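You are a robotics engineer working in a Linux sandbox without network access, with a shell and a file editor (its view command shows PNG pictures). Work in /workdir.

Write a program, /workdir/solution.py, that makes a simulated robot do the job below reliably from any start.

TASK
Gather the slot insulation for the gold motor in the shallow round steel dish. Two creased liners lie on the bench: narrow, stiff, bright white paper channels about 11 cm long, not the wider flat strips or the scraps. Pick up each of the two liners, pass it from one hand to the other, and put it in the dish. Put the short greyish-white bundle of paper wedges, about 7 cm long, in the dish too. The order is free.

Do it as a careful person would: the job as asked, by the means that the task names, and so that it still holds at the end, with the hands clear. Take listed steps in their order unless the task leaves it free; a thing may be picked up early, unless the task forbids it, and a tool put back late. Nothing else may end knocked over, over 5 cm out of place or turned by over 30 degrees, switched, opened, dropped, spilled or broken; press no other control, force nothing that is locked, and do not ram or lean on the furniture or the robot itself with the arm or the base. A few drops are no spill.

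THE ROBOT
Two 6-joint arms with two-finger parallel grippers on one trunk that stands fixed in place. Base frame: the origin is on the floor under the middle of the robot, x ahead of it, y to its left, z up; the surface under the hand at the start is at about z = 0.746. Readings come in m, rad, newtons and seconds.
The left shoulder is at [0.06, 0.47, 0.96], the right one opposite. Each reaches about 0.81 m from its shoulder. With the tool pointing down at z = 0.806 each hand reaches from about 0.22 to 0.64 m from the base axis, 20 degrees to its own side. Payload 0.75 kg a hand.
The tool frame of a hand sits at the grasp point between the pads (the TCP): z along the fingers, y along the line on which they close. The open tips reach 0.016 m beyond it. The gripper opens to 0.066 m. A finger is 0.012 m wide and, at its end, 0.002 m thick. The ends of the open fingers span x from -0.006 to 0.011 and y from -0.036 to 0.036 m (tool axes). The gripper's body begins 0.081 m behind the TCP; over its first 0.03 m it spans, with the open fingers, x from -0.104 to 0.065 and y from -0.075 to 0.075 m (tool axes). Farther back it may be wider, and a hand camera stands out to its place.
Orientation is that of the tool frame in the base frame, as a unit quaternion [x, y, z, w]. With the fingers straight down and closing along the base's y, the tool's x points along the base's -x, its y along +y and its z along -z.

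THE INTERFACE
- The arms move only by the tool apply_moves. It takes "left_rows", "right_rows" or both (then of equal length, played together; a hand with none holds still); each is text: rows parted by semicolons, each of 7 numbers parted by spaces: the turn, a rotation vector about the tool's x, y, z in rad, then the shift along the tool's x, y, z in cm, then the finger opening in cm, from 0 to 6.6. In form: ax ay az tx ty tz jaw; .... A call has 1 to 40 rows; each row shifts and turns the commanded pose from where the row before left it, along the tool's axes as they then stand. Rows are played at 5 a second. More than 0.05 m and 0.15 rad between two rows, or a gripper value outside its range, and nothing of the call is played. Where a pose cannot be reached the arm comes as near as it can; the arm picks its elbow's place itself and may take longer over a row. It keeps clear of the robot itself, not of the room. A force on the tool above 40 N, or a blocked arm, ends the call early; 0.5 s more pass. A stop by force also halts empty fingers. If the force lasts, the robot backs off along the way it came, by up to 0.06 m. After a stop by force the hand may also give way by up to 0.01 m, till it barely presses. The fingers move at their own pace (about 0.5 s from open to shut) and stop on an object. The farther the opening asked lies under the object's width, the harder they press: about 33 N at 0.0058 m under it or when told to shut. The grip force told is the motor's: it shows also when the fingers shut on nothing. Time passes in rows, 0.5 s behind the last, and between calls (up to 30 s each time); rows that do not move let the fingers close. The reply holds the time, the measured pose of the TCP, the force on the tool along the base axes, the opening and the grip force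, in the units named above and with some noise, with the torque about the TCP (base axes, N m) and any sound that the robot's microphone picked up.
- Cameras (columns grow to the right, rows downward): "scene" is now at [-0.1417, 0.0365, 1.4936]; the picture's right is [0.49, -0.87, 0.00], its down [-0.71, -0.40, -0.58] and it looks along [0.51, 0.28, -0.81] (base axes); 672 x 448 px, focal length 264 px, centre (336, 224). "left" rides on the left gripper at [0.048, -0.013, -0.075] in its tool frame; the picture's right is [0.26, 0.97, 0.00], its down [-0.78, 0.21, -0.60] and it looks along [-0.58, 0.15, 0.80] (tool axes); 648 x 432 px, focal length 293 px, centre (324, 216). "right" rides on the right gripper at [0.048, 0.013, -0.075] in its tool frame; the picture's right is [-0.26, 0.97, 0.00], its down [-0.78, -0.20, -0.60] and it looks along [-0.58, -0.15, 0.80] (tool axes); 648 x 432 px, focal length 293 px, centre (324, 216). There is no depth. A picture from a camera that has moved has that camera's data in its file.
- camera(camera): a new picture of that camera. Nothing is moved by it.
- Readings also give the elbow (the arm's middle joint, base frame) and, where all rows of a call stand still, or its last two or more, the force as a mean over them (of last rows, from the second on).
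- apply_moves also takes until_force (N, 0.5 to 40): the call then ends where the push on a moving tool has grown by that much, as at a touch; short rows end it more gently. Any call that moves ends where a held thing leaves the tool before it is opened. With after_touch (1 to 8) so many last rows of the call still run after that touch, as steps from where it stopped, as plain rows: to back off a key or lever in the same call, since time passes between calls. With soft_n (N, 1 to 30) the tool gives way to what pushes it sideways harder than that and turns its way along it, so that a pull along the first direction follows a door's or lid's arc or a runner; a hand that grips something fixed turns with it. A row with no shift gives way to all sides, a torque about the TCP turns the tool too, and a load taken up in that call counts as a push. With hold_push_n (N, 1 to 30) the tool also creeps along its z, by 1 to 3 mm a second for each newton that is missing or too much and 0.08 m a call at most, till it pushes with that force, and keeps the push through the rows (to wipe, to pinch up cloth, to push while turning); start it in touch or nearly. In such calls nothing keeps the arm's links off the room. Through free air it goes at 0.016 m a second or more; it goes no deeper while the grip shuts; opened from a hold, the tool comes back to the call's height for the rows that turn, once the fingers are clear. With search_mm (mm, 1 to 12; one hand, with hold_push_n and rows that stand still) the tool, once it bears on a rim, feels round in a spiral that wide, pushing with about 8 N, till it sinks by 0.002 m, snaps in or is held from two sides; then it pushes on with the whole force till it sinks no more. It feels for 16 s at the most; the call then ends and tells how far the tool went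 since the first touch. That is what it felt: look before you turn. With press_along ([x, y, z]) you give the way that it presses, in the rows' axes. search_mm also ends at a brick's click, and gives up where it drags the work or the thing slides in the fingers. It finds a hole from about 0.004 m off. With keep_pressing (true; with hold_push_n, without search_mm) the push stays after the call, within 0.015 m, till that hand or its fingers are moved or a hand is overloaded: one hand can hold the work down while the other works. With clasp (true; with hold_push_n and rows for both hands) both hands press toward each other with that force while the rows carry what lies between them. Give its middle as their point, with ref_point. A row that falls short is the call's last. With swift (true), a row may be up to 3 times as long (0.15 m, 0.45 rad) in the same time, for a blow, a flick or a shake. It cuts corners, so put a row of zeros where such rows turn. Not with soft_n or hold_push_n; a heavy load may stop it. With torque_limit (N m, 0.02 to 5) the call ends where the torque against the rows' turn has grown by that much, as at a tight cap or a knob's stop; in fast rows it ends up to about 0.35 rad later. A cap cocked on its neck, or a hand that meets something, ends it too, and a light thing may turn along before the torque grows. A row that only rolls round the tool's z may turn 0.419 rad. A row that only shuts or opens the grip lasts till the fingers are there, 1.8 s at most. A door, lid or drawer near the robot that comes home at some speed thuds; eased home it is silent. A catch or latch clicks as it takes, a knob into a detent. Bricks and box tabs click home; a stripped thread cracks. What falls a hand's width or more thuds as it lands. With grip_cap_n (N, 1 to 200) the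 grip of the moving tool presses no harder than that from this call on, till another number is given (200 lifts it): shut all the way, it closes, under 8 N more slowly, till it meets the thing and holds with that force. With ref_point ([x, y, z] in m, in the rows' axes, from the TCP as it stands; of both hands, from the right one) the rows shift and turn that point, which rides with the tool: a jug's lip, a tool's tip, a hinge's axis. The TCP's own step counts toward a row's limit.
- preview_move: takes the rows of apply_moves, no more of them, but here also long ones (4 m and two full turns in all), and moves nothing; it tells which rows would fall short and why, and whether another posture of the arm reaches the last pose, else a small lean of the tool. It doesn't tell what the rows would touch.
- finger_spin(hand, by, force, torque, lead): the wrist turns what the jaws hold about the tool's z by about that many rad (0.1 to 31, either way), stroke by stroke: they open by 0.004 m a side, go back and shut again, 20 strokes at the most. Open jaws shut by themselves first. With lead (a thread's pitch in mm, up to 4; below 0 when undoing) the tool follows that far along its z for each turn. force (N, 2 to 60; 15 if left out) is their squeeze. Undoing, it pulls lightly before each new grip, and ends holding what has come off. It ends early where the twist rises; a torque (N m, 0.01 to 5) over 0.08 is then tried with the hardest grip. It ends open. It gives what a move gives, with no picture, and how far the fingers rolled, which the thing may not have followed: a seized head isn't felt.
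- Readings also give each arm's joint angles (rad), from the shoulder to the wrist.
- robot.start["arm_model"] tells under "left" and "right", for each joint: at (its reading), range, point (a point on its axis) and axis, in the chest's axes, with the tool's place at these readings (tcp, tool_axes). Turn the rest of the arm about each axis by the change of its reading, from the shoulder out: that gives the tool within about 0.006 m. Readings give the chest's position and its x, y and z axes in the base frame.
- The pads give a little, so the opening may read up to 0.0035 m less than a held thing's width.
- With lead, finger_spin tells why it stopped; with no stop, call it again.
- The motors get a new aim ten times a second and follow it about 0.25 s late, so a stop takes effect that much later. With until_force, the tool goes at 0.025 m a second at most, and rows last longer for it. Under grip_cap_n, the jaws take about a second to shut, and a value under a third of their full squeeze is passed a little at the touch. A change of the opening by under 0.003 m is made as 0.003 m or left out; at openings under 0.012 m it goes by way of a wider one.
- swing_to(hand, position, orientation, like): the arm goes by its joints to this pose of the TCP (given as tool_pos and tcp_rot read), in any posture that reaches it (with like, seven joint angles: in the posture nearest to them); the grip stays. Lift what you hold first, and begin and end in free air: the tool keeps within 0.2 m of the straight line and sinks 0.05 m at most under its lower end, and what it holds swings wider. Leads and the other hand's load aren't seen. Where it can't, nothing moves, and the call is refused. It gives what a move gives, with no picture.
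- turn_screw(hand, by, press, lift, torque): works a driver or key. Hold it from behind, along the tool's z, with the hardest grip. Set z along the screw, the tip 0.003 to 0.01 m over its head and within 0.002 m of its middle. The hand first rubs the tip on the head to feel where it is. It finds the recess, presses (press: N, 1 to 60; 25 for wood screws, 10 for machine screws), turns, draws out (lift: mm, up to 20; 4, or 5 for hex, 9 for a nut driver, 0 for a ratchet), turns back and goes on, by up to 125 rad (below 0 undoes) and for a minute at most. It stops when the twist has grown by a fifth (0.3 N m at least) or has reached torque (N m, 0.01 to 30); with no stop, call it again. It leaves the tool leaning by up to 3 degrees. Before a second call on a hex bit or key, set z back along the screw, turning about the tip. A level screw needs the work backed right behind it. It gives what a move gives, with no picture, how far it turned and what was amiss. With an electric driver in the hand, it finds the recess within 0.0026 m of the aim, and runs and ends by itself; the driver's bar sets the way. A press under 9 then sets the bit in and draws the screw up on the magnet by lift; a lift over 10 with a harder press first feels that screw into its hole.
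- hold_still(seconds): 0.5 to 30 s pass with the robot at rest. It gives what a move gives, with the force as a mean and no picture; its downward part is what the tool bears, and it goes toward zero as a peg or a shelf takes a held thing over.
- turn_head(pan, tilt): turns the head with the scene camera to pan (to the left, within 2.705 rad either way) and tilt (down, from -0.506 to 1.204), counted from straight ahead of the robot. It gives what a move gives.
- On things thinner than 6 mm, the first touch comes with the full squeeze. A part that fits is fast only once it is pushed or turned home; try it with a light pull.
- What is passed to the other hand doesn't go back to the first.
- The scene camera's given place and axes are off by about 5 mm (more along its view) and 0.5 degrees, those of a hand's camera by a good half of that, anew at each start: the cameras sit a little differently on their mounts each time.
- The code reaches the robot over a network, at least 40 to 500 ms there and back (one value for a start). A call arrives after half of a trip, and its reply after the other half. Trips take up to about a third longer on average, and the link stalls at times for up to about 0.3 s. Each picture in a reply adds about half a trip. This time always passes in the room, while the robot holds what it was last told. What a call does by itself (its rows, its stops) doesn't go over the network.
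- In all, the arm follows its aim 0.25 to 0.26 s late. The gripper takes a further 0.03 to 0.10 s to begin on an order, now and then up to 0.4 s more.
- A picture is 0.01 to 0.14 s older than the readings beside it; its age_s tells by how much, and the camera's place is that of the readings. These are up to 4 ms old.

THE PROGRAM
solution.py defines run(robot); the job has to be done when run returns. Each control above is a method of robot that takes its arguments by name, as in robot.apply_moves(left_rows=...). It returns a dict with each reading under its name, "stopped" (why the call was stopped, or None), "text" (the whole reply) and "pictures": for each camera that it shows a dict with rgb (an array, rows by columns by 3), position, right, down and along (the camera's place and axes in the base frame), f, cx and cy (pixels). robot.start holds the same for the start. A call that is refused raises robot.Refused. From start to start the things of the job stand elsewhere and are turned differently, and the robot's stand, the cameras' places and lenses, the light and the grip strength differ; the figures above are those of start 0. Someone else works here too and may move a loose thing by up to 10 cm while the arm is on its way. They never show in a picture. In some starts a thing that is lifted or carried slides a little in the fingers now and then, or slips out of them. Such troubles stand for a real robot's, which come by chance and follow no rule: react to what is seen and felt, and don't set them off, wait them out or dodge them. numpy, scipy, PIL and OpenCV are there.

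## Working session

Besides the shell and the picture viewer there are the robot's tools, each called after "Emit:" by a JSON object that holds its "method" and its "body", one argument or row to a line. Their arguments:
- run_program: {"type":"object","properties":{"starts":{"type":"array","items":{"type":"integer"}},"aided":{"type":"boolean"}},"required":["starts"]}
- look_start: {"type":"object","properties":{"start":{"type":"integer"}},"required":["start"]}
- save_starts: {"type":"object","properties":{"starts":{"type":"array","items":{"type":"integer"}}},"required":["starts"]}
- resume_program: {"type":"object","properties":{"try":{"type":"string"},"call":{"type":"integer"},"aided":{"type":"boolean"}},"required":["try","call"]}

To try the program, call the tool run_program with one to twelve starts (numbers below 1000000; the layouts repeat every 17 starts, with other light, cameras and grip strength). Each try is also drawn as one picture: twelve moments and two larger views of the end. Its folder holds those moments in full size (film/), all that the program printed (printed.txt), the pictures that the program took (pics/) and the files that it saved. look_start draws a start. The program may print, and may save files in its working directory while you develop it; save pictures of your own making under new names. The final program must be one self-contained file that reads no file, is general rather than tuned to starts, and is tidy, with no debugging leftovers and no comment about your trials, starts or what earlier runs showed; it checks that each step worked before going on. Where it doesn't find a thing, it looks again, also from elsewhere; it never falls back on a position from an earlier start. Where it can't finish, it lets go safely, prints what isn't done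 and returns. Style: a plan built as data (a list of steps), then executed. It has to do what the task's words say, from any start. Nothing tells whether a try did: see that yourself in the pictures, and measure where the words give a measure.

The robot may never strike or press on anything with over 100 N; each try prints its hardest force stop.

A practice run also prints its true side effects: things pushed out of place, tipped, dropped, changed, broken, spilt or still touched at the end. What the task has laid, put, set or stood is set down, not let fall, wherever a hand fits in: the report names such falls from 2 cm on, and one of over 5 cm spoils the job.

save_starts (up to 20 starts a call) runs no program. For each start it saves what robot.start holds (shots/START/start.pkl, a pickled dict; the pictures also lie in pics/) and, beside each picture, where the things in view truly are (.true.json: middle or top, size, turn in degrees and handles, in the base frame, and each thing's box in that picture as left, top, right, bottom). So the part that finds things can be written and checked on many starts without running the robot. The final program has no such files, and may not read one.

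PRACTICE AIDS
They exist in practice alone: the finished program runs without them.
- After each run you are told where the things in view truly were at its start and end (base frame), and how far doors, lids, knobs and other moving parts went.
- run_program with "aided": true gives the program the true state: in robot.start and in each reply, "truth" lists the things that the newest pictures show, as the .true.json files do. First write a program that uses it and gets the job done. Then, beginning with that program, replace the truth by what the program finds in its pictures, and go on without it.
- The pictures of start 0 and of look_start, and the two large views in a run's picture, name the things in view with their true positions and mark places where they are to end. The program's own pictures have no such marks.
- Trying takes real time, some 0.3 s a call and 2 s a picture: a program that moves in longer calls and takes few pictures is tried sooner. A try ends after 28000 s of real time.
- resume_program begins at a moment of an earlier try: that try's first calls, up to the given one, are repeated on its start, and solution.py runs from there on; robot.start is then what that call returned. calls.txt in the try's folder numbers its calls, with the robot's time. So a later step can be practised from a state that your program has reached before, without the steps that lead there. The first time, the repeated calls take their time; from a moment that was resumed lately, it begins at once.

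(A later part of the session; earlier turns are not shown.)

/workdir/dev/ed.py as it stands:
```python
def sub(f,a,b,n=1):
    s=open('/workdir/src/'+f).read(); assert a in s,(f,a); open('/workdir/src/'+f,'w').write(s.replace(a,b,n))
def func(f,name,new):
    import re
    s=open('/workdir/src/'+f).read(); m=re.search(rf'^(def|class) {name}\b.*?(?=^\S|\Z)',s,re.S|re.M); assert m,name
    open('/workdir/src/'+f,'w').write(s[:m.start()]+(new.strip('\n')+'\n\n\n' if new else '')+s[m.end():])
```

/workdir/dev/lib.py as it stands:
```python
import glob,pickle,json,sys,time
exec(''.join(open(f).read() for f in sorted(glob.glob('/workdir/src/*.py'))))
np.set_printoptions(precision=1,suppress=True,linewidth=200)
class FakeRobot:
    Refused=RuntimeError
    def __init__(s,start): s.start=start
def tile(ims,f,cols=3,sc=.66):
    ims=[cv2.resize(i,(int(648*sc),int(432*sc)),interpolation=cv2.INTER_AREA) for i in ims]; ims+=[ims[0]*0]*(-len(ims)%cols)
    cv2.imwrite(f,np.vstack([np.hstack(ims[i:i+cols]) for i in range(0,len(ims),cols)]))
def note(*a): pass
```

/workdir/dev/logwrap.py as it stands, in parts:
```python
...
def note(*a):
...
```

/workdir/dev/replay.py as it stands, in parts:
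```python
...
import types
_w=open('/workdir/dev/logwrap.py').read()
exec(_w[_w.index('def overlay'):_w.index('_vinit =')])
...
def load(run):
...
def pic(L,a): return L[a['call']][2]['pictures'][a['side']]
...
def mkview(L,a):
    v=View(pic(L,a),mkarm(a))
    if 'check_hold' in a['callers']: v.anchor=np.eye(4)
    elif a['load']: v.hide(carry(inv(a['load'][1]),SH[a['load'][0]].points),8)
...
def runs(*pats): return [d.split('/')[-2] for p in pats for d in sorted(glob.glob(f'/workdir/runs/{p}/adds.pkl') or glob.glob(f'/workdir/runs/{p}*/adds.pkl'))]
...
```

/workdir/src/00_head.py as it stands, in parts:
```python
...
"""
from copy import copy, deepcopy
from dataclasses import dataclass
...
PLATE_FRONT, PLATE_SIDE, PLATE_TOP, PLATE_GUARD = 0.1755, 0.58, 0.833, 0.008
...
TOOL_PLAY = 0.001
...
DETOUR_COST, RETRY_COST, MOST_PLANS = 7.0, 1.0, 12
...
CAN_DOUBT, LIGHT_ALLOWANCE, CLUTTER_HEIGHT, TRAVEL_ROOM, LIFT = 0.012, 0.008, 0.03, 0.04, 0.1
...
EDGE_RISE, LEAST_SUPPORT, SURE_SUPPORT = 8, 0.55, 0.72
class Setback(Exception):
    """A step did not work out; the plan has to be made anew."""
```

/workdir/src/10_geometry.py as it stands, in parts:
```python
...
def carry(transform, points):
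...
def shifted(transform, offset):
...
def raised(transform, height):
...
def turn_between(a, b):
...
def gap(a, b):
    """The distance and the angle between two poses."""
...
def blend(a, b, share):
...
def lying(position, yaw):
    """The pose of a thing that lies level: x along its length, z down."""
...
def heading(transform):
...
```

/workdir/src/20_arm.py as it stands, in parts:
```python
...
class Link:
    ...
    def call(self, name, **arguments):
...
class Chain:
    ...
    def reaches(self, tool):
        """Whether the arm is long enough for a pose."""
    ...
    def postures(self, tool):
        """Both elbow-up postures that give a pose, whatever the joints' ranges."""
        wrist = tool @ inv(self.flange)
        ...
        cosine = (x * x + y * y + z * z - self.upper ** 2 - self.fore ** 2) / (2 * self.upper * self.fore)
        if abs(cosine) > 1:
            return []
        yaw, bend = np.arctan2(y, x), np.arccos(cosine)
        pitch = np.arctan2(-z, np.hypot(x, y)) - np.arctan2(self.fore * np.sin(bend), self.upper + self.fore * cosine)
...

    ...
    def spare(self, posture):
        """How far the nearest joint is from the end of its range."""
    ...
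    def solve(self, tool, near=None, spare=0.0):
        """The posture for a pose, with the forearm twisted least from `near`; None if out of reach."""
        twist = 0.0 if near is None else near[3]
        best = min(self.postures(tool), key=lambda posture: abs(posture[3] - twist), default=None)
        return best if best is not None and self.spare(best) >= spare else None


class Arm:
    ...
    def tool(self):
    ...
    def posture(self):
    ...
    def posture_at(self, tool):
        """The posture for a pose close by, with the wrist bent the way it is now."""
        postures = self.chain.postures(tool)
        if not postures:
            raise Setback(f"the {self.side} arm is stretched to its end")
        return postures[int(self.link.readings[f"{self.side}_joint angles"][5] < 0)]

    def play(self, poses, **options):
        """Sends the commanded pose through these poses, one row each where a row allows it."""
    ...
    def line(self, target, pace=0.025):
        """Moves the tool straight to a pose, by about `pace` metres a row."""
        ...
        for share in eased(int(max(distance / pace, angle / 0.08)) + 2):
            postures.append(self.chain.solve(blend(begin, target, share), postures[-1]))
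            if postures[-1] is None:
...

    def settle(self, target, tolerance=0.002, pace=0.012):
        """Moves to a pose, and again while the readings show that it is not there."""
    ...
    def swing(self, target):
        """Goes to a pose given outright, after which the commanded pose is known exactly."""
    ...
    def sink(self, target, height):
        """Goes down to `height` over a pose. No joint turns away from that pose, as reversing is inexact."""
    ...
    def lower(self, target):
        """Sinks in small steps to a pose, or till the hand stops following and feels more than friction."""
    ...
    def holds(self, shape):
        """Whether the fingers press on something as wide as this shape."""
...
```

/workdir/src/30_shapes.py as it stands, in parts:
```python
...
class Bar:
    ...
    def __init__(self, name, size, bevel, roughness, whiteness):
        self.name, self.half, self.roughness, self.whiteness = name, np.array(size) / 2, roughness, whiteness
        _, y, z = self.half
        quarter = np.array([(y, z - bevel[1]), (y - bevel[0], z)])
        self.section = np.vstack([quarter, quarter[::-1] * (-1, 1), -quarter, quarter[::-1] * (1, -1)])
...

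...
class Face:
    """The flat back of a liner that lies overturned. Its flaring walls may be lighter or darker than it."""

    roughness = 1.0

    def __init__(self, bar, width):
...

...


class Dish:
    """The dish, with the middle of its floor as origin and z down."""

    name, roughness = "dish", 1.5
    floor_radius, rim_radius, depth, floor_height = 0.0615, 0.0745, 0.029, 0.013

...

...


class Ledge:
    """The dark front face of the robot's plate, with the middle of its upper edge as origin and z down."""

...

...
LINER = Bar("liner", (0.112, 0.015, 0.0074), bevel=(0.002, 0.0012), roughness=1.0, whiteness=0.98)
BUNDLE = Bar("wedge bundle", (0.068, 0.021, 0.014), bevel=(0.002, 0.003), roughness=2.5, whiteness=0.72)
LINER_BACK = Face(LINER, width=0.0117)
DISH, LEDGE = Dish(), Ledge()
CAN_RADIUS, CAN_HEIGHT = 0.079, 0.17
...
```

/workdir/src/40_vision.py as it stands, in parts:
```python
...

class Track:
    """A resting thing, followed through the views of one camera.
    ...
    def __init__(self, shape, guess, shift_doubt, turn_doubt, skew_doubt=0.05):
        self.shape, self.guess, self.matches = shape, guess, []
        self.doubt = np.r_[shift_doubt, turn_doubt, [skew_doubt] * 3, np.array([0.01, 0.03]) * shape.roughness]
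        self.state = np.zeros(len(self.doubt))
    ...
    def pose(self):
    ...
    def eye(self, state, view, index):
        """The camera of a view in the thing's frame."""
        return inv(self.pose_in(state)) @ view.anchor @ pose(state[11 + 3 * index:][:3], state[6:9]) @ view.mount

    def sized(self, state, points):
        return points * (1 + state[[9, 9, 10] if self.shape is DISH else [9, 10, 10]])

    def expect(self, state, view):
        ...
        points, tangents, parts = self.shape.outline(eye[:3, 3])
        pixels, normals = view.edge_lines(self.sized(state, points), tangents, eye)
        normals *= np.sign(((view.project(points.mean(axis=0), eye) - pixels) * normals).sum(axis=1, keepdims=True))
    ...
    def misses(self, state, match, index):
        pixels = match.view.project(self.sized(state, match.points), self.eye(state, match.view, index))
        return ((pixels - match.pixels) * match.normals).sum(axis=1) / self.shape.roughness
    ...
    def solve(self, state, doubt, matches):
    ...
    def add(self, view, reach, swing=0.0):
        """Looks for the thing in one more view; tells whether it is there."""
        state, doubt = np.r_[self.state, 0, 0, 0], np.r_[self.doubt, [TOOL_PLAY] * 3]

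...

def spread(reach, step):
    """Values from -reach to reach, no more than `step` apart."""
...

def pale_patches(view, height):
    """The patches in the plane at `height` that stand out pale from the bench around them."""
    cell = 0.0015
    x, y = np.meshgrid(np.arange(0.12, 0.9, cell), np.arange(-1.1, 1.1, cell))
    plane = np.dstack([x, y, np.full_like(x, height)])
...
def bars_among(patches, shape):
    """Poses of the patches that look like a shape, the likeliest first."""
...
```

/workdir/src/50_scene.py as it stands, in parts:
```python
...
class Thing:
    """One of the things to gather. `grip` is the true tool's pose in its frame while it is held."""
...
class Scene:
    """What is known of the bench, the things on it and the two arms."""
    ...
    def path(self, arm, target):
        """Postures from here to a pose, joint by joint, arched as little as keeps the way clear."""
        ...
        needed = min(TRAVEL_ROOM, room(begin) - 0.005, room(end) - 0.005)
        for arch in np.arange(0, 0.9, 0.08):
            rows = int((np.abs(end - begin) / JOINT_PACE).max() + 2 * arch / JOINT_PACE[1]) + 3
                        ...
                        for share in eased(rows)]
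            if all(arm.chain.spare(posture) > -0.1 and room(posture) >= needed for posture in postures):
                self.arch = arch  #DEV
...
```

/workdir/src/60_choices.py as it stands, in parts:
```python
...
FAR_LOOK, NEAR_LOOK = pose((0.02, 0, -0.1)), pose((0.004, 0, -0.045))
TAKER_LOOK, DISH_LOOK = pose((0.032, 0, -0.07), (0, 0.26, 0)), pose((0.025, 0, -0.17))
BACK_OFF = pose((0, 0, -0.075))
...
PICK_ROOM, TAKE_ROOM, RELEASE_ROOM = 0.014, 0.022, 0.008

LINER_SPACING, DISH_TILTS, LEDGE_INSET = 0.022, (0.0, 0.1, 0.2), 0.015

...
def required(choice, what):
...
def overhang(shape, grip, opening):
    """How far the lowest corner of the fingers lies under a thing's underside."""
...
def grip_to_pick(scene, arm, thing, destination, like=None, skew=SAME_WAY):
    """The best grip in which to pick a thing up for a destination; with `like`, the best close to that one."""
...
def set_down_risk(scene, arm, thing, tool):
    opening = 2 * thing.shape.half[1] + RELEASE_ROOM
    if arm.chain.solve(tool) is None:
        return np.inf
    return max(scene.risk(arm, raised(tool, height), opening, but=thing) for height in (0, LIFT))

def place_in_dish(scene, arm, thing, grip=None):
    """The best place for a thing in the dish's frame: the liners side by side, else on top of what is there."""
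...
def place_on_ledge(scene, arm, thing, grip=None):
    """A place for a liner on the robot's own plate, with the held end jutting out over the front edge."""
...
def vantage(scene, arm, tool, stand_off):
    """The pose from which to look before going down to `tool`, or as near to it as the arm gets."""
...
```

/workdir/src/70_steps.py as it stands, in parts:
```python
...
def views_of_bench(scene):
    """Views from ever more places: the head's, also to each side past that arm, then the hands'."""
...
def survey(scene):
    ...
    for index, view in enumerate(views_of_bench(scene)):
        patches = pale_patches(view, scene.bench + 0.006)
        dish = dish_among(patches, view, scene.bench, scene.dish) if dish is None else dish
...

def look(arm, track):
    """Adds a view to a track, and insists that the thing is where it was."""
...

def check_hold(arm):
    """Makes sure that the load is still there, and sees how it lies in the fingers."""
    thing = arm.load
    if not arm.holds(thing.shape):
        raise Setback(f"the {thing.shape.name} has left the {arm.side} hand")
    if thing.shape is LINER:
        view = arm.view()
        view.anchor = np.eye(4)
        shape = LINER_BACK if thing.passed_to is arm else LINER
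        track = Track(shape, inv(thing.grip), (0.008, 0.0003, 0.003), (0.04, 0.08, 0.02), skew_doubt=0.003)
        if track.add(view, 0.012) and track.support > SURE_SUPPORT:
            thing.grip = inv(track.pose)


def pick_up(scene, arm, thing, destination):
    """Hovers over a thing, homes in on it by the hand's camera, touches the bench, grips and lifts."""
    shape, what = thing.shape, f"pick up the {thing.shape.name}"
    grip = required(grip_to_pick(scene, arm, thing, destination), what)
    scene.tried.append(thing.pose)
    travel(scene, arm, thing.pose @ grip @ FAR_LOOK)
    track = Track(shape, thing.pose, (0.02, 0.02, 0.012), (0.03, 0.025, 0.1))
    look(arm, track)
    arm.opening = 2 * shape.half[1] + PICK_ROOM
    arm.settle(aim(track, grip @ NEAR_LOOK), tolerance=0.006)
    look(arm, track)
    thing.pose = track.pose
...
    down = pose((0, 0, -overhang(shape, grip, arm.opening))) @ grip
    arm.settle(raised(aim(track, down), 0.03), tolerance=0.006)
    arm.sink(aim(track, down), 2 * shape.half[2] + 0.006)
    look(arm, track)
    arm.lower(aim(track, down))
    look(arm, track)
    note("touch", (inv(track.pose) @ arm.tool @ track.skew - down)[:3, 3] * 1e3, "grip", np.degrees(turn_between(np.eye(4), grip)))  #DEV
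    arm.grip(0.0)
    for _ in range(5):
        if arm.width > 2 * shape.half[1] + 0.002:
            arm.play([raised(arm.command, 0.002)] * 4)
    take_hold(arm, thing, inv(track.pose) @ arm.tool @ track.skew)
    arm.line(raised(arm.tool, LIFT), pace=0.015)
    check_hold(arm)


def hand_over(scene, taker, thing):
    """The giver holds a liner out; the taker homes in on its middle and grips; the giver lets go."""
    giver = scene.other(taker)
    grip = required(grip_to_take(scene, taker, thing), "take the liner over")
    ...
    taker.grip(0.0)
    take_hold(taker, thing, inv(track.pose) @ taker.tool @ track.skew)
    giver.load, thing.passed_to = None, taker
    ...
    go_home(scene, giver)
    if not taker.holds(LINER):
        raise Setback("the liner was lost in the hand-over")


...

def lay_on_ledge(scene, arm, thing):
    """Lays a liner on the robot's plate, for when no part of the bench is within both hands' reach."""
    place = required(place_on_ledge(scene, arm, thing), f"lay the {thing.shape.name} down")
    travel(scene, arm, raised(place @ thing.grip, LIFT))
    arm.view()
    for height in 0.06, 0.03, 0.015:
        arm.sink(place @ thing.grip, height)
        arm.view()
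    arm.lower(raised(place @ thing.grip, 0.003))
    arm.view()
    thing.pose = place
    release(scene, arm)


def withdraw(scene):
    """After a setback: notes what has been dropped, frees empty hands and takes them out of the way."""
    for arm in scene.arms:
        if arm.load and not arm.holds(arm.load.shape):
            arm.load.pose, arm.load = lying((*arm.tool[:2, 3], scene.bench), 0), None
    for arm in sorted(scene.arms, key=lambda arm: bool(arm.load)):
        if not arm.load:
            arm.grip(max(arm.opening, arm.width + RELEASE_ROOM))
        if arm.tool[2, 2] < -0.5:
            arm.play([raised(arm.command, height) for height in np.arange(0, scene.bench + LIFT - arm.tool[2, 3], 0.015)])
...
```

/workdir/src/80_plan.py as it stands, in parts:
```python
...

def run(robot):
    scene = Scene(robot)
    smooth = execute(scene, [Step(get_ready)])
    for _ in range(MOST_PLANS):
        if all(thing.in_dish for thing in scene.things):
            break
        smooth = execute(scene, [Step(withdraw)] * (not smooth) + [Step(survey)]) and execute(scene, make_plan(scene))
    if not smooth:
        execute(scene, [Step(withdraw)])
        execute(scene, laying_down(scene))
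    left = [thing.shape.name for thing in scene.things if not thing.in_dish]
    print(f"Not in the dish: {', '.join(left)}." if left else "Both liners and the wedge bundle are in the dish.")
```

```bash
cd /workdir; cat > dev/t_take2.py <<'E'
from replay import *
import os
F='/tmp/takes.pkl'
if not os.path.exists(F):
  D=[]
  for r in runs('009','010','016','017'):
    L,A=load(r)
    if 'truth' not in L[0][2]: continue
    for i,a in enumerate(A):
        if a['callers'][:2]==['check_hold','put_in_dish'] and a['shape']=='liner':
            b=A[i+2];u=b['state'];v=mkview(L,b);tool=v.anchor@pose(u[-3:],u[6:9]);Ds=shifted(b['guess']@pose(turn=u[3:6]),u[:3])
            T=L[b['call']][2]['truth'];d=np.array(next(t for t in T if 'dish' in t['name'])['centre'])-[0,0,.0075]
            c=np.array(max((t['centre'] for t in T if 'creased' in t['name']),key=lambda c:c[2]))
            tk=[x for x in A if x['track']==A[i-2]['track']]
            if tk[0]['callers'][1]!='hand_over': continue
            s=a['side'];j=next(j for j in range(tk[-1]['call'],a['call']) if L[j][1].get('grip_cap_n'))
            R=L[j][2];closed=pose(R[s+'_tool_pos'],Rotation.from_quat(R[s+'_tcp_rot']).as_rotvec())
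            D.append(dict(name=f'{r[9:]}#{i+1}',true=carry(inv(tool),Ds[:3,3]+c-d),tk=tk,hold=a,closed=closed,L={x['call']:(0,0,dict(pictures={s:pic(L,x)})) for x in tk+[a]}))
  pickle.dump(D,open(F,'wb'))
D=pickle.load(open(F,'rb'))
def evaluate(show=False,hold=((0.008, 0.0003, 0.003), (0.04, 0.08, 0.02))):
    E=[];S=[]
    for d in D:
        t=Track(LINER_BACK,d['tk'][0]['guess'],(.02,)*3,(.07,)*3);sup=[]
        for x in d['tk']: t.add(mkview(d['L'],x),*((.012,.04) if t.matches else (.055,.2)));sup.append(t.support)
        th=Thing(LINER);take_hold(types.SimpleNamespace(holds=lambda s:True,side='',width=0,link=types.SimpleNamespace(readings={'_grip_force':0})),th,inv(t.pose)@d['closed']@t.skew)
        h=Track(LINER_BACK,inv(th.grip),*hold,skew_doubt=.003);h.add(mkview(d['L'],d['hold']),.012)
        e=[Q[:3,:3].T@(Q[:3,3]-d['true'])*1e3 for Q in(inv(th.grip),h.pose)];E.append(e);S.append(sup+[h.support])
        if show: print(d['name'],e[0][::2],e[1][::2],np.array(S[-1])*10,t.state[10:11]*100,end=' | ' if len(E)%2 else '\n')
    print('mean',np.mean(E,0).ravel(),'std',np.std(E,0).ravel(),'max',np.abs(E).max(0).ravel(),'support',np.mean(S,0)*100,np.min(S,0)*100)
if __name__=='__main__': evaluate(True)
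E
time OMP_NUM_THREADS=1 python3 dev/t_take2.py
```

```text
13#11 [ 2.2 -0.5] [ 8.4 -2.4] [9.1 9.3 9.2 8.7] [1.5] | 13#24 [0.7 0.7] [ 3.6 -1.4] [9.5 8.7 8.5 6.3] [1.1]
14#19 [ 2.5 -2.2] [ 7.1 -1.9] [7.7 8.8 8.1 9.2] [0.5] | 14#36 [-2.6 -0.4] [ 3.  -1.3] [9.8 9.7 8.  8.4] [1.3]
2#11 [ 7.7 -2.9] [ 5.2 -3. ] [9.4 9.4 7.7 8.9] [1.5] | 2#24 [ 2.1 -2.2] [ 8.2 -3.3] [10.  10.   8.9  7.4] [0.5]
3#11 [0.3 0.2] [ 0.7 -0.2] [10.   9.8  9.6  7.4] [0.8] | 3#29 [0.4 0.9] [ 6.  -1.8] [9.5 9.6 9.1 8.8] [1.4]
7#11 [3.1 0.2] [-1.  -2.8] [9.9 9.9 9.1 6.1] [0.] | 7#29 [ 4.1 -1.6] [11.5 -3.7] [9.9 9.6 9.  7.7] [0.]
9#11 [ 2.6 -0.5] [ 4.4 -3.6] [9.6 9.3 9.4 8.5] [-0.1] | 9#24 [0.2 0.6] [1.2 1. ] [9.3 9.5 8.7 9.3] [-0.6]
108#11 [1.8 1. ] [1.5 0.9] [9.  8.8 8.3 7.5] [1.4] | 108#29 [0.9 1.5] [-1.5  1.2] [8.7 8.5 8.  9.5] [0.3]
110#11 [ 2.9 -2.3] [ 3.2 -3.3] [9.9 8.7 9.  6.6] [0.4] | 110#24 [3.7 2.2] [1. 1.] [9.7 9.7 9.2 7.7] [-1.5]
112#11 [ 6.8 -5. ] [ 9.2 -6.1] [9.6 9.8 9.5 9.4] [0.7] | 112#29 [ 2.1 -0.4] [ 1.7 -1.1] [10.   9.9  9.7  8.1] [1.2]
113#16 [0.  0.4] [-0.4  0.2] [9.6 8.7 8.3 8.3] [0.8] | 113#34 [-0.6  0.1] [-1.4  0.3] [10.   9.8  9.5  8.2] [-1.]
114#11 [1.  4.5] [1.8 2.6] [9.5 9.6 7.9 6.4] [1.] | 114#24 [17.2 -7.2] [12.7 -6.5] [9.3 8.3 7.6 9.4] [-3.]
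118#11 [ 1.6 -0.1] [ 2.  -0.2] [9.9 9.9 8.9 7. ] [0.2] | 118#24 [ 5.2 -3.2] [10.5 -5.2] [9.4 9.5 8.7 8.4] [0.6]
17#15 [ 5.4 -5.2] [ 8.2 -6.2] [9.5 9.2 9.  8.5] [-4.] | 17#32 [ 6.1 -2.7] [ 9.6 -5.4] [9.5 8.9 8.3 8.4] [-0.3]
23#15 [ 3.2 -1.6] [ 2.7 -1.2] [9.9 9.9 9.8 8. ] [-0.6] | 23#32 [0.4 0.2] [ 0.8 -0.2] [9.7 9.7 9.7 7.3] [0.5]
mean [ 2.9  0.1 -0.9  4.3  0.1 -1.9] std [3.6 0.7 2.4 4.1 0.7 2.4] max [17.2  1.7  7.2 12.7  1.6  6.5] support [95.3 93.7 88.1 80.5] [77.4 82.9 76.2 60.8]
real	1m13.573s
user	1m12.697s
sys	0m0.335s
```

```bash
cd /workdir; cat > /tmp/b.py <<'E'
import sys;sys.path.insert(0,'/workdir/dev')
import t_take2 as T
from t_take2 import *
G,PV=map(float,sys.argv[1:3]);LINER_BACK.half[1]=float(sys.argv[3])/2
src=open('/workdir/src/40_vision.py').read();src=src[src.index('class Track'):src.index('def spread')]
src=src.replace('np.array([0.01, 0.03]) * shape.roughness',f'0.005,{G}').replace('11 + 3 * index','11 + 4 * index')
src=src.replace('def sized(self, state, points):\n        return points * (1 + state[[9, 9, 10] if self.shape is DISH else [9, 10, 10]])','def sized(self, state, points, i):\n        return points * (1 + state[[9, 10, 10]]+np.array([0,state[14+4*i],0]))')
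src=src.replace('self.sized(state, points)','self.sized(state, points, len(self.matches))').replace('self.sized(state, match.points)','self.sized(state, match.points, index)')
src=src.replace('np.r_[self.state, 0, 0, 0], np.r_[self.doubt, [TOOL_PLAY] * 3]',f'np.r_[self.state, 0, 0, 0,0], np.r_[self.doubt, [TOOL_PLAY] * 3,{PV}]')
exec(src);T.Track=Track
print(sys.argv[1:],end=' ');evaluate(len(sys.argv)>4)
E
export OMP_NUM_THREADS=1; (python3 /tmp/b.py .12 .001 .0117; python3 /tmp/b.py .03 .15 .0122) > /tmp/o1 & (python3 /tmp/b.py .03 .08 .0117;python3 /tmp/b.py .02 .05 .0122 show) > /tmp/o2; wait; cat /tmp/o1 /tmp/o2
```

```text
['.12', '.001', '.0117'] mean [ 3.   0.1 -0.9  3.7  0.1 -0.6] std [2.6 0.7 2.5 2.8 0.6 1.8] max [10.5  1.7  7.3 12.9  1.6  5. ] support [95.2 94.1 89.1 89.2] [77.3 86.7 79.1 67.1]
['.03', '.15', '.0122'] mean [ 3.   0.1 -0.9  2.9  0.1 -0.7] std [3.1 0.7 2.5 2.5 0.6 1.7] max [10.3  1.7  6.2  9.1  1.7  4.8] support [95.4 93.3 89.4 91.7] [80.2 73.7 77.  80. ]
['.03', '.08', '.0117'] mean [ 3.2  0.1 -1.1  4.4  0.1 -1.4] std [3.2 0.7 2.4 3.  0.6 1.9] max [10.4  1.7  6.3 12.9  1.6  5.6] support [95.1 94.1 89.2 89.1] [77.5 87.1 78.2 66.8]
['.02', '.05', '.0122', 'show'] 13#11 [ 2.3 -0.7] [ 5.5 -0.9] [9.  9.3 9.3 9. ] [-0.8] | 13#24 [0.9 0.3] [4.4 0.1] [9.5 8.7 8.7 8. ] [-0.3]
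14#19 [-0.3 -0.2] [ 2.5 -0.1] [8.  8.7 7.7 9.6] [0.4] | 14#36 [ 2.6 -1.3] [ 4.6 -1.1] [9.7 9.5 8.3 9.4] [-1.1]
2#11 [ 3.4 -1.2] [ 3.  -1.5] [9.6 9.3 8.6 9.5] [1.1] | 2#24 [ 4.9 -4.7] [ 7.9 -3.3] [10.  10.   8.2  7.8] [0.4]
3#11 [-0.9  1.3] [ 3.5 -1.7] [10.   9.9  9.6  9.5] [-0.5] | 3#29 [-0.2  1.4] [2.3 0.2] [9.5 9.6 9.  8.9] [-0.3]
7#11 [ 6.2 -0.1] [ 8.4 -1.8] [9.9 9.9 8.9 9.3] [-1.2] | 7#29 [ 2.5 -0.3] [ 8.  -0.9] [9.9 9.4 8.9 8.7] [-0.5]
9#11 [ 2.5 -0.5] [ 4.3 -1.2] [9.5 9.3 9.4 9.5] [-1.1] | 9#24 [-0.5  1.2] [1.1 1.5] [9.3 8.8 8.4 9.2] [-1.1]
108#11 [1.3 1.3] [ 2.4 -0.1] [9.1 9.  8.3 8.5] [-0.5] | 108#29 [-2.9  2.2] [-2.2  1.9] [8.7 9.6 9.  9.5] [-0.5]
110#11 [ 2.1 -1.5] [ 1.5 -2. ] [9.9 8.7 9.  8.7] [-0.5] | 110#24 [ 7.6 -2.1] [ 6.1 -2.8] [9.5 7.2 9.1 9.4] [3.5]
112#11 [ 7.  -5.1] [ 7.2 -4.9] [9.6 9.8 9.6 9.6] [-0.7] | 112#29 [1.  0.4] [ 4.3 -2.8] [10.  10.   9.5  9.5] [-0.4]
113#16 [ 1.2 -0.7] [ 0.8 -0.8] [9.6 8.8 8.3 9.1] [-0.3] | 113#34 [-1.1  0.4] [-1.9  0.7] [9.9 9.7 9.5 8.3] [-1.3]
114#11 [0.6 4.9] [ 5.1 -0.4] [9.4 9.6 8.  7.9] [-0.7] | 114#24 [2.6 2. ] [4.  0.7] [9.4 8.8 8.6 8.3] [1.3]
118#11 [ 1.6 -0.2] [ 1.7 -0. ] [9.9 9.9 9.1 7. ] [-1.] | 118#24 [ 4.1 -2.4] [ 7.4 -3.2] [9.4 9.5 8.5 9.5] [-0.6]
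17#15 [ 2.7 -1.9] [ 4.9 -3.5] [9.5 8.6 8.3 9.5] [-0.7] | 17#32 [ 6.  -2.4] [ 4.1 -3.4] [9.4 9.  8.4 9.7] [-0.9]
23#15 [ 2.8 -1.1] [ 4.8 -3.2] [9.9 9.9 9.8 9.6] [-1.2] | 23#32 [0.2 0.4] [ 5.  -2.6] [9.7 9.7 9.7 8.5] [-0.8]
mean [ 2.2  0.1 -0.4  4.   0.1 -1.3] std [2.5 0.7 2.  2.7 0.6 1.7] max [7.6 1.7 5.1 8.4 1.6 4.9] support [95.4 92.8 88.5 89.6] [80.4 71.5 77.  70.1]
```

```bash
cd /workdir; cat > /tmp/e.py <<'E'
import sys;sys.path.insert(0,'/workdir/dev')
from ed import *
sub('40_vision.py','np.array([0.01, 0.03]) * shape.roughness]','shape.size_doubt]')
sub('30_shapes.py','''        _, y, z = self.half
''','''        self.size_doubt = np.array([0.01, 0.03]) * roughness
        _, y, z = self.half
''')
sub('30_shapes.py','    roughness = 1.0\n','    roughness, size_doubt = 1.0, (0.005, 0.12)\n')
sub('30_shapes.py','name, roughness = "dish", 1.5','name, roughness, size_doubt = "dish", 1.5, (0.015, 0.045)')
sub('30_shapes.py','''name, roughness, height = "edge of the robot's plate", 1.0, 0.065''','''name, roughness, size_doubt = "edge of the robot's plate", 1.0, (0.01, 0.015)
    height = 0.065''')
E
python3 /tmp/e.py; cat > /tmp/b.py <<'E'
import sys;sys.path.insert(0,'/workdir/dev')
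from t_take2 import *
LINER_BACK.half[:]=list(map(float,sys.argv[1:4]));print(sys.argv[1:],end=' ');evaluate()
E
export OMP_NUM_THREADS=1; (python3 /tmp/b.py .056 .0061 .0037; python3 /tmp/b.py .056 .0061 .0052) > /tmp/o1 & (python3 /tmp/b.py .0545 .0061 .0037;python3 /tmp/b.py .057 .0061 .0037) > /tmp/o2; wait; cat /tmp/o1 /tmp/o2; grep -h -A8 creased shots/{1,2,3}/pics/000_scene.true.json | head -0; python3 -c "
import json,glob
print({tuple(t['size']) for f in glob.glob('/workdir/shots/*/pics/000_scene.true.json') for t in json.load(open(f))['things'] if 'creased' in t['name']})"
```

```text
['.056', '.0061', '.0037'] mean [ 2.4  0.1 -0.8  3.2  0.1 -0.5] std [2.7 0.7 2.6 2.9 0.6 1.8] max [10.5  1.7  7.4 12.5  1.6  4.9] support [95.3 94.  89.5 91.6] [78.9 86.1 79.1 77.3]
['.056', '.0061', '.0052'] mean [2.1 0.1 0.8 3.1 0.1 1.2] std [2.9 0.7 2.7 3.1 0.6 1.8] max [10.6  1.7  6.2 12.9  1.6  4.3] support [95.7 94.1 89.2 91.3] [80.3 86.  79.5 79.7]
['.0545', '.0061', '.0037'] mean [ 4.6  0.1 -2.2  5.   0.1 -1.6] std [2.6 0.7 2.2 2.5 0.6 1.5] max [10.7  1.7  8.5  9.5  1.6  5.6] support [95.5 93.2 88.  91.4] [77.6 77.9 70.1 79.9]
['.057', '.0061', '.0037'] mean [ 1.2  0.1 -0.1  2.3  0.1  0.1] std [2.6 0.7 2.6 2.8 0.6 1.6] max [ 8.9  1.7  6.1 11.4  1.6  4.1] support [94.9 93.9 89.3 91.3] [77.4 86.7 81.7 77.6]
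{(0.015, 0.112, 0.008)}
```

```bash
cd /workdir; cat > /tmp/e.py <<'E'
import sys;sys.path.insert(0,'/workdir/dev')
from ed import *
sub('00_head.py','from copy import','from contextlib import suppress\nfrom copy import')
sub('30_shapes.py','''    roughness, size_doubt = 1.0, (0.005, 0.12)

    def __init__(self, bar, width):
        self.name, self.half = bar.name, np.array([bar.half[0], width / 2, bar.half[2]])
''','''    name, roughness, size_doubt = "liner", 1.0, (0.005, 0.12)
    half = np.array([0.114, 0.0122, 0.0074]) / 2
''')
sub('30_shapes.py','LINER_BACK = Face(LINER, width=0.0117)\nDISH, LEDGE = Dish(), Ledge()','LINER_BACK, DISH, LEDGE = Face(), Dish(), Ledge()')
sub('20_arm.py','''        """Both elbow-up postures that give a pose, whatever the joints' ranges."""''','''        """Both elbow-up postures that come nearest to a pose, whatever the joints' ranges."""''')
sub('20_arm.py','''        if abs(cosine) > 1:
            return []
''','''        cosine = np.clip(cosine, -1, 1)
''')
sub('20_arm.py','''        twist = 0.0 if near is None else near[3]
        best = min(self.postures(tool), key=lambda posture: abs(posture[3] - twist), default=None)
        return best if best is not None and self.spare(best) >= spare else None
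''','''        if not self.reaches(tool):
            return None
        twist = 0.0 if near is None else near[3]
        best = min(self.postures(tool), key=lambda posture: abs(posture[3] - twist))
        return best if self.spare(best) >= spare else None
''')
sub('20_arm.py','''        postures = self.chain.postures(tool)
        if not postures:
            raise Setback(f"the {self.side} arm is stretched to its end")
        return postures[int(''','''        return self.chain.postures(tool)[int(''')
sub('20_arm.py','self.chain.solve(blend(begin, target, share), postures[-1]))','self.chain.solve(blend(begin, target, share), postures[-1], spare=-0.1))')
sub('50_scene.py','''        for arch in np.arange(0, 0.9, 0.08):''','''        least_spare = min(arm.chain.spare(begin), 0) - 0.1
        for arch in np.arange(0, 0.9, 0.08):''')
sub('50_scene.py','arm.chain.spare(posture) > -0.1 and','arm.chain.spare(posture) > least_spare and')
sub('60_choices.py','''    if arm.chain.solve(tool) is None:
        return np.inf
    return max(''','    return max(')
sub('60_choices.py','(0.0, 0.1, 0.2), 0.015','(0.0, 0.1, 0.2), 0.016')
func('70_steps.py','check_hold','''
def check_hold(arm):
    if not arm.holds(arm.load.shape):
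        raise Setback(f"the {arm.load.shape.name} has left the {arm.side} hand")


def look_at_load(arm):
    """Sees how a liner lies in the fingers by now, as it may have slid. The bundle has room to spare."""
    check_hold(arm)
    thing = arm.load
    if thing.shape is LINER:
        view = arm.view()
        view.anchor = np.eye(4)
        shape = LINER_BACK if thing.passed_to is arm else LINER
        track = Track(shape, inv(thing.grip), (0.008, 0.0003, 0.003), (0.04, 0.08, 0.02), skew_doubt=0.003)
        if track.add(view, 0.012) and track.support > SURE_SUPPORT:
            thing.grip = inv(track.pose)
''')
sub('70_steps.py','''def look(arm, track):''','''def reached(arm, track):
    """Where the true tool stands on a tracked thing."""
    return inv(track.pose) @ arm.tool @ track.skew


def look(arm, track):''')
func('70_steps.py','pick_up','''
def pick_up(scene, arm, thing, destination):
    """Hovers over a thing, homes in on it by the hand's camera, goes down around it, grips and lifts."""
    shape, what = thing.shape, f"pick up the {thing.shape.name}"
    grip = required(grip_to_pick(scene, arm, thing, destination), what)
    scene.tried.append(thing.pose)
    travel(scene, arm, thing.pose @ grip @ FAR_LOOK)
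    track = Track(shape, thing.pose, (0.02, 0.02, 0.012), (0.03, 0.025, 0.1))
    look(arm, track)
    arm.opening = 2 * shape.half[1] + PICK_ROOM
    arm.settle(aim(track, grip @ NEAR_LOOK), tolerance=0.006)
    look(arm, track)
    thing.pose = track.pose
    grip = required(grip_to_pick(scene, arm, thing, destination, grip, track.skew), what)
    down = pose((0, 0, -overhang(shape, grip, arm.opening))) @ grip
    for _ in range(3):
        arm.settle(raised(aim(track, down), 0.03), tolerance=0.006)
        arm.sink(aim(track, down), 2 * shape.half[2] + 0.006)
        look(arm, track)
        arm.lower(aim(track, down))
        look(arm, track)
        note("touch", (reached(arm, track) - down)[:3, 3] * 1e3, "grip", np.degrees(turn_between(np.eye(4), grip)))  #DEV
        if (np.abs(reached(arm, track) - down)[:3, 3] < (0.005, 0.4 * PICK_ROOM, shape.half[2])).all():
            break
    arm.grip(0.0)
    for _ in range(5):
        if arm.width > 2 * shape.half[1] + 0.002:
            arm.play([raised(arm.command, 0.002)] * 4)
    take_hold(arm, thing, reached(arm, track))
    arm.line(raised(arm.tool, LIFT), pace=0.015)
    check_hold(arm)
''')
sub('70_steps.py','take_hold(taker, thing, inv(track.pose) @ taker.tool @ track.skew)','take_hold(taker, thing, reached(taker, track))')
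sub('70_steps.py','''    if not taker.holds(LINER):
        raise Setback("the liner was lost in the hand-over")
''','    check_hold(taker)\n')
func('70_steps.py','put_in_dish','''
def home_in(arm, track, place, beyond):
    """Brings the load down to a place on a tracked thing, or till the hand touches. Tells where it got to."""
    thing = arm.load
    look(arm, track)
    look_at_load(arm)
    arm.settle(raised(aim(track, place @ thing.grip), 0.07), tolerance=0.005)
    for height in 0.035, 0.018:
        look(arm, track)
        arm.sink(aim(track, place @ thing.grip), height)
    arm.lower(raised(aim(track, place @ thing.grip), -beyond))
    check_hold(arm)
    note("placed", (reached(arm, track) @ inv(thing.grip))[:3, 3] * 1e3, "wanted", place[:3, 3] * 1e3, np.degrees(arm.posture))  #DEV
    return (reached(arm, track) @ inv(thing.grip))[:3, 3]


def put_in_dish(scene, arm, thing):
    """Homes in on the dish by the hand's camera, lowers the thing till the hand touches, and lets go."""
    shape = thing.shape
    place = required(place_in_dish(scene, arm, thing), f"put the {shape.name} in the dish")
    travel(scene, arm, vantage(scene, arm, scene.dish @ place @ thing.grip, DISH_LOOK))
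    middle = home_in(arm, Track(DISH, scene.dish, (0.02, 0.02, 0.012), (0.02, 0.02, 0.001)), place, beyond=0.01)
    if norm(middle - place[:3, 3]) > 0.018:
        raise Setback(f"the {shape.name} did not get down into the dish")
    resting = carry(place, shape.points)[:, 2].max() - shape.half[2]
    thing.pose, thing.in_dish = pose((*place[:2, 3], resting), (0, 0, heading(place))), True
    release(scene, arm)
''')
func('70_steps.py','lay_on_ledge','''
def lay_on_ledge(scene, arm, thing):
    """Lays a liner on the robot's plate, for when no part of the bench is within both hands' reach."""
    place = required(place_on_ledge(scene, arm, thing), f"lay the {thing.shape.name} down")
    travel(scene, arm, raised(place @ thing.grip, LIFT))
    edge = lying((PLATE_FRONT, 0, PLATE_TOP), 0)
    x, _, z = home_in(arm, Track(LEDGE, edge, (0.015, 0.001, 0.005), (0.005, 0.005, 0.02)), inv(edge) @ place, beyond=0)
    if x > -0.7 * LEDGE_INSET or z < -0.012:
        raise Setback("the liner did not get onto the robot's plate")
    thing.pose = place
    release(scene, arm)


def confirm(scene):
    """Looks over the bench once more: what lies beside the dish has not been gathered after all."""
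    patches = pale_patches(next(views_of_bench(scene)), scene.bench)
    for shape in LINER, BUNDLE:
        gathered = [thing for thing in scene.things if thing.shape is shape]
        for place in bars_among(patches, shape) if all(thing.in_dish for thing in gathered) else ():
            if DISH.rim_radius < gap(place, scene.dish)[0] < DISH.rim_radius + 0.12:
                gathered[-1].pose, gathered[-1].in_dish = place, False
                raise Setback(f"a {shape.name} lies beside the dish")
''')
func('70_steps.py','withdraw','''
def back_off(scene, arm):
    """Takes a hand straight away from its work, opening it first if it is empty."""
    if not arm.load:
        arm.grip(max(arm.opening, arm.width + RELEASE_ROOM))
    if arm.tool[2, 2] < -0.5:
        ground = PLATE_TOP if arm.tool[0, 3] < PLATE_FRONT + 0.06 else scene.bench
        arm.play([raised(arm.command, height) for height in np.arange(0, ground + LIFT - arm.tool[2, 3], 0.015)])
    elif not arm.load:
        arm.line(arm.tool @ BACK_OFF)
    arm.swing(arm.command)


def withdraw(scene):
    """After a setback: notes what has been dropped, frees empty hands and takes them out of the way."""
    scene.link.call("hold_still", seconds=1.0)
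    for arm in scene.arms:
        if arm.load and not arm.holds(arm.load.shape):
            arm.load.pose, arm.load = lying((*arm.tool[:2, 3], scene.bench), 0), None
    for arm in sorted(scene.arms, key=lambda arm: bool(arm.load)):
        with suppress(Setback):
            back_off(scene, arm)
        if not arm.load:
            go_home(scene, arm)
''')
sub('70_steps.py','pale_patches(view, scene.bench + 0.006)','pale_patches(view, scene.bench)')
sub('40_vision.py','''def pale_patches(view, height):
    """The patches in the plane at `height` that stand out pale from the bench around them."""
    cell = 0.0015
''','''def pale_patches(view, bench):
    """The patches that stand out pale from the bench around them."""
    cell, height = 0.0015, bench + 0.006
''')
func('80_plan.py','run','''
def run(robot):
    scene = Scene(robot)
    smooth, idle_rounds = execute(scene, [Step(get_ready)]), 0
    for _ in range(MOST_PLANS):
        smooth = execute(scene, [Step(withdraw)] * (not smooth) + [Step(survey)])
        if smooth:
            plan = make_plan(scene)
            idle_rounds = 0 if plan else idle_rounds + 1
            smooth = execute(scene, plan + [Step(confirm)])
        if idle_rounds == 2 or smooth and all(thing.in_dish for thing in scene.things):
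            break
    if not smooth:
        execute(scene, [Step(withdraw)])
        execute(scene, laying_down(scene))
    left = [thing.shape.name for thing in scene.things if not thing.in_dish]
    print(f"Not put in the dish: {', '.join(left)}." if left else "Both liners and the wedge bundle are in the dish.")
''')
E
python3 /tmp/e.py; sed -i "s/'check_hold' in a\['callers'\]/a['callers'][0] in('check_hold','look_at_load')/" dev/replay.py; dev/build.sh; grep -n "lower\|touch" runs/015_start18/notes.txt | tail -4 | cut -c1-120; python3 dev/calls.py 015_start18 $(grep "touch" runs/015_start18/notes.txt | tail -1 | awk '{print $1-10"-"$1}')
```

```text
64:105 lower [ 1.5  1.4 16.4] lag 9.0 Fz 9.6 5.5
73:123 lower [1.1 3.2 9.1] lag 3.0 Fz 13.1 5.5
75:124 touch [-1.5  4.4 -8.7] grip [  0. -36.   0.]
84:149 lower [1.  0.5 1.5] lag 12.43 Fz 9.0 5.3
114 camera right
115 apply_moves right 4 ['3.500000'] 209.5 [ 424.8 -245.7  788.9] F [-1.1 -1.4  4.5] w 0.0348 0.1 None
116 apply_moves right 3 ['3.500000'] 210.7 [ 426.  -246.6  779.6] F [-0.2  2.3  6.5] w 0.0348 0.0 None
117 camera right
118 apply_moves right 3 ['3.500000'] 212.6 [ 426.1 -243.8  778.1] F [-7.3 -8.   7.5] w 0.0348 0.1 None
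119 apply_moves right 3 ['3.500000'] 213.8 [ 425.8 -243.   776.4] F [-6.4 -7.   6.9] w 0.0348 0.1 None
120 apply_moves right 3 ['3.500000'] 215.0 [ 425.7 -244.2  774.4] F [-7.6 -4.8  5.2] w 0.0348 0.1 None
121 apply_moves right 3 ['3.500000'] 216.2 [ 423.6 -243.5  771.5] F [-5.3 -7.5  5.9] w 0.0348 0.0 None
122 apply_moves right 3 ['3.500000'] 217.4 [ 424.1 -243.7  771.2] F [-8.3 -4.9  8.8] w 0.0348 0.1 None
123 apply_moves right 3 ['3.500000'] 218.6 [ 424.3 -243.5  771. ] F [-10.2  -5.9  13.1] w 0.0345 0.3 None
124 camera right
```

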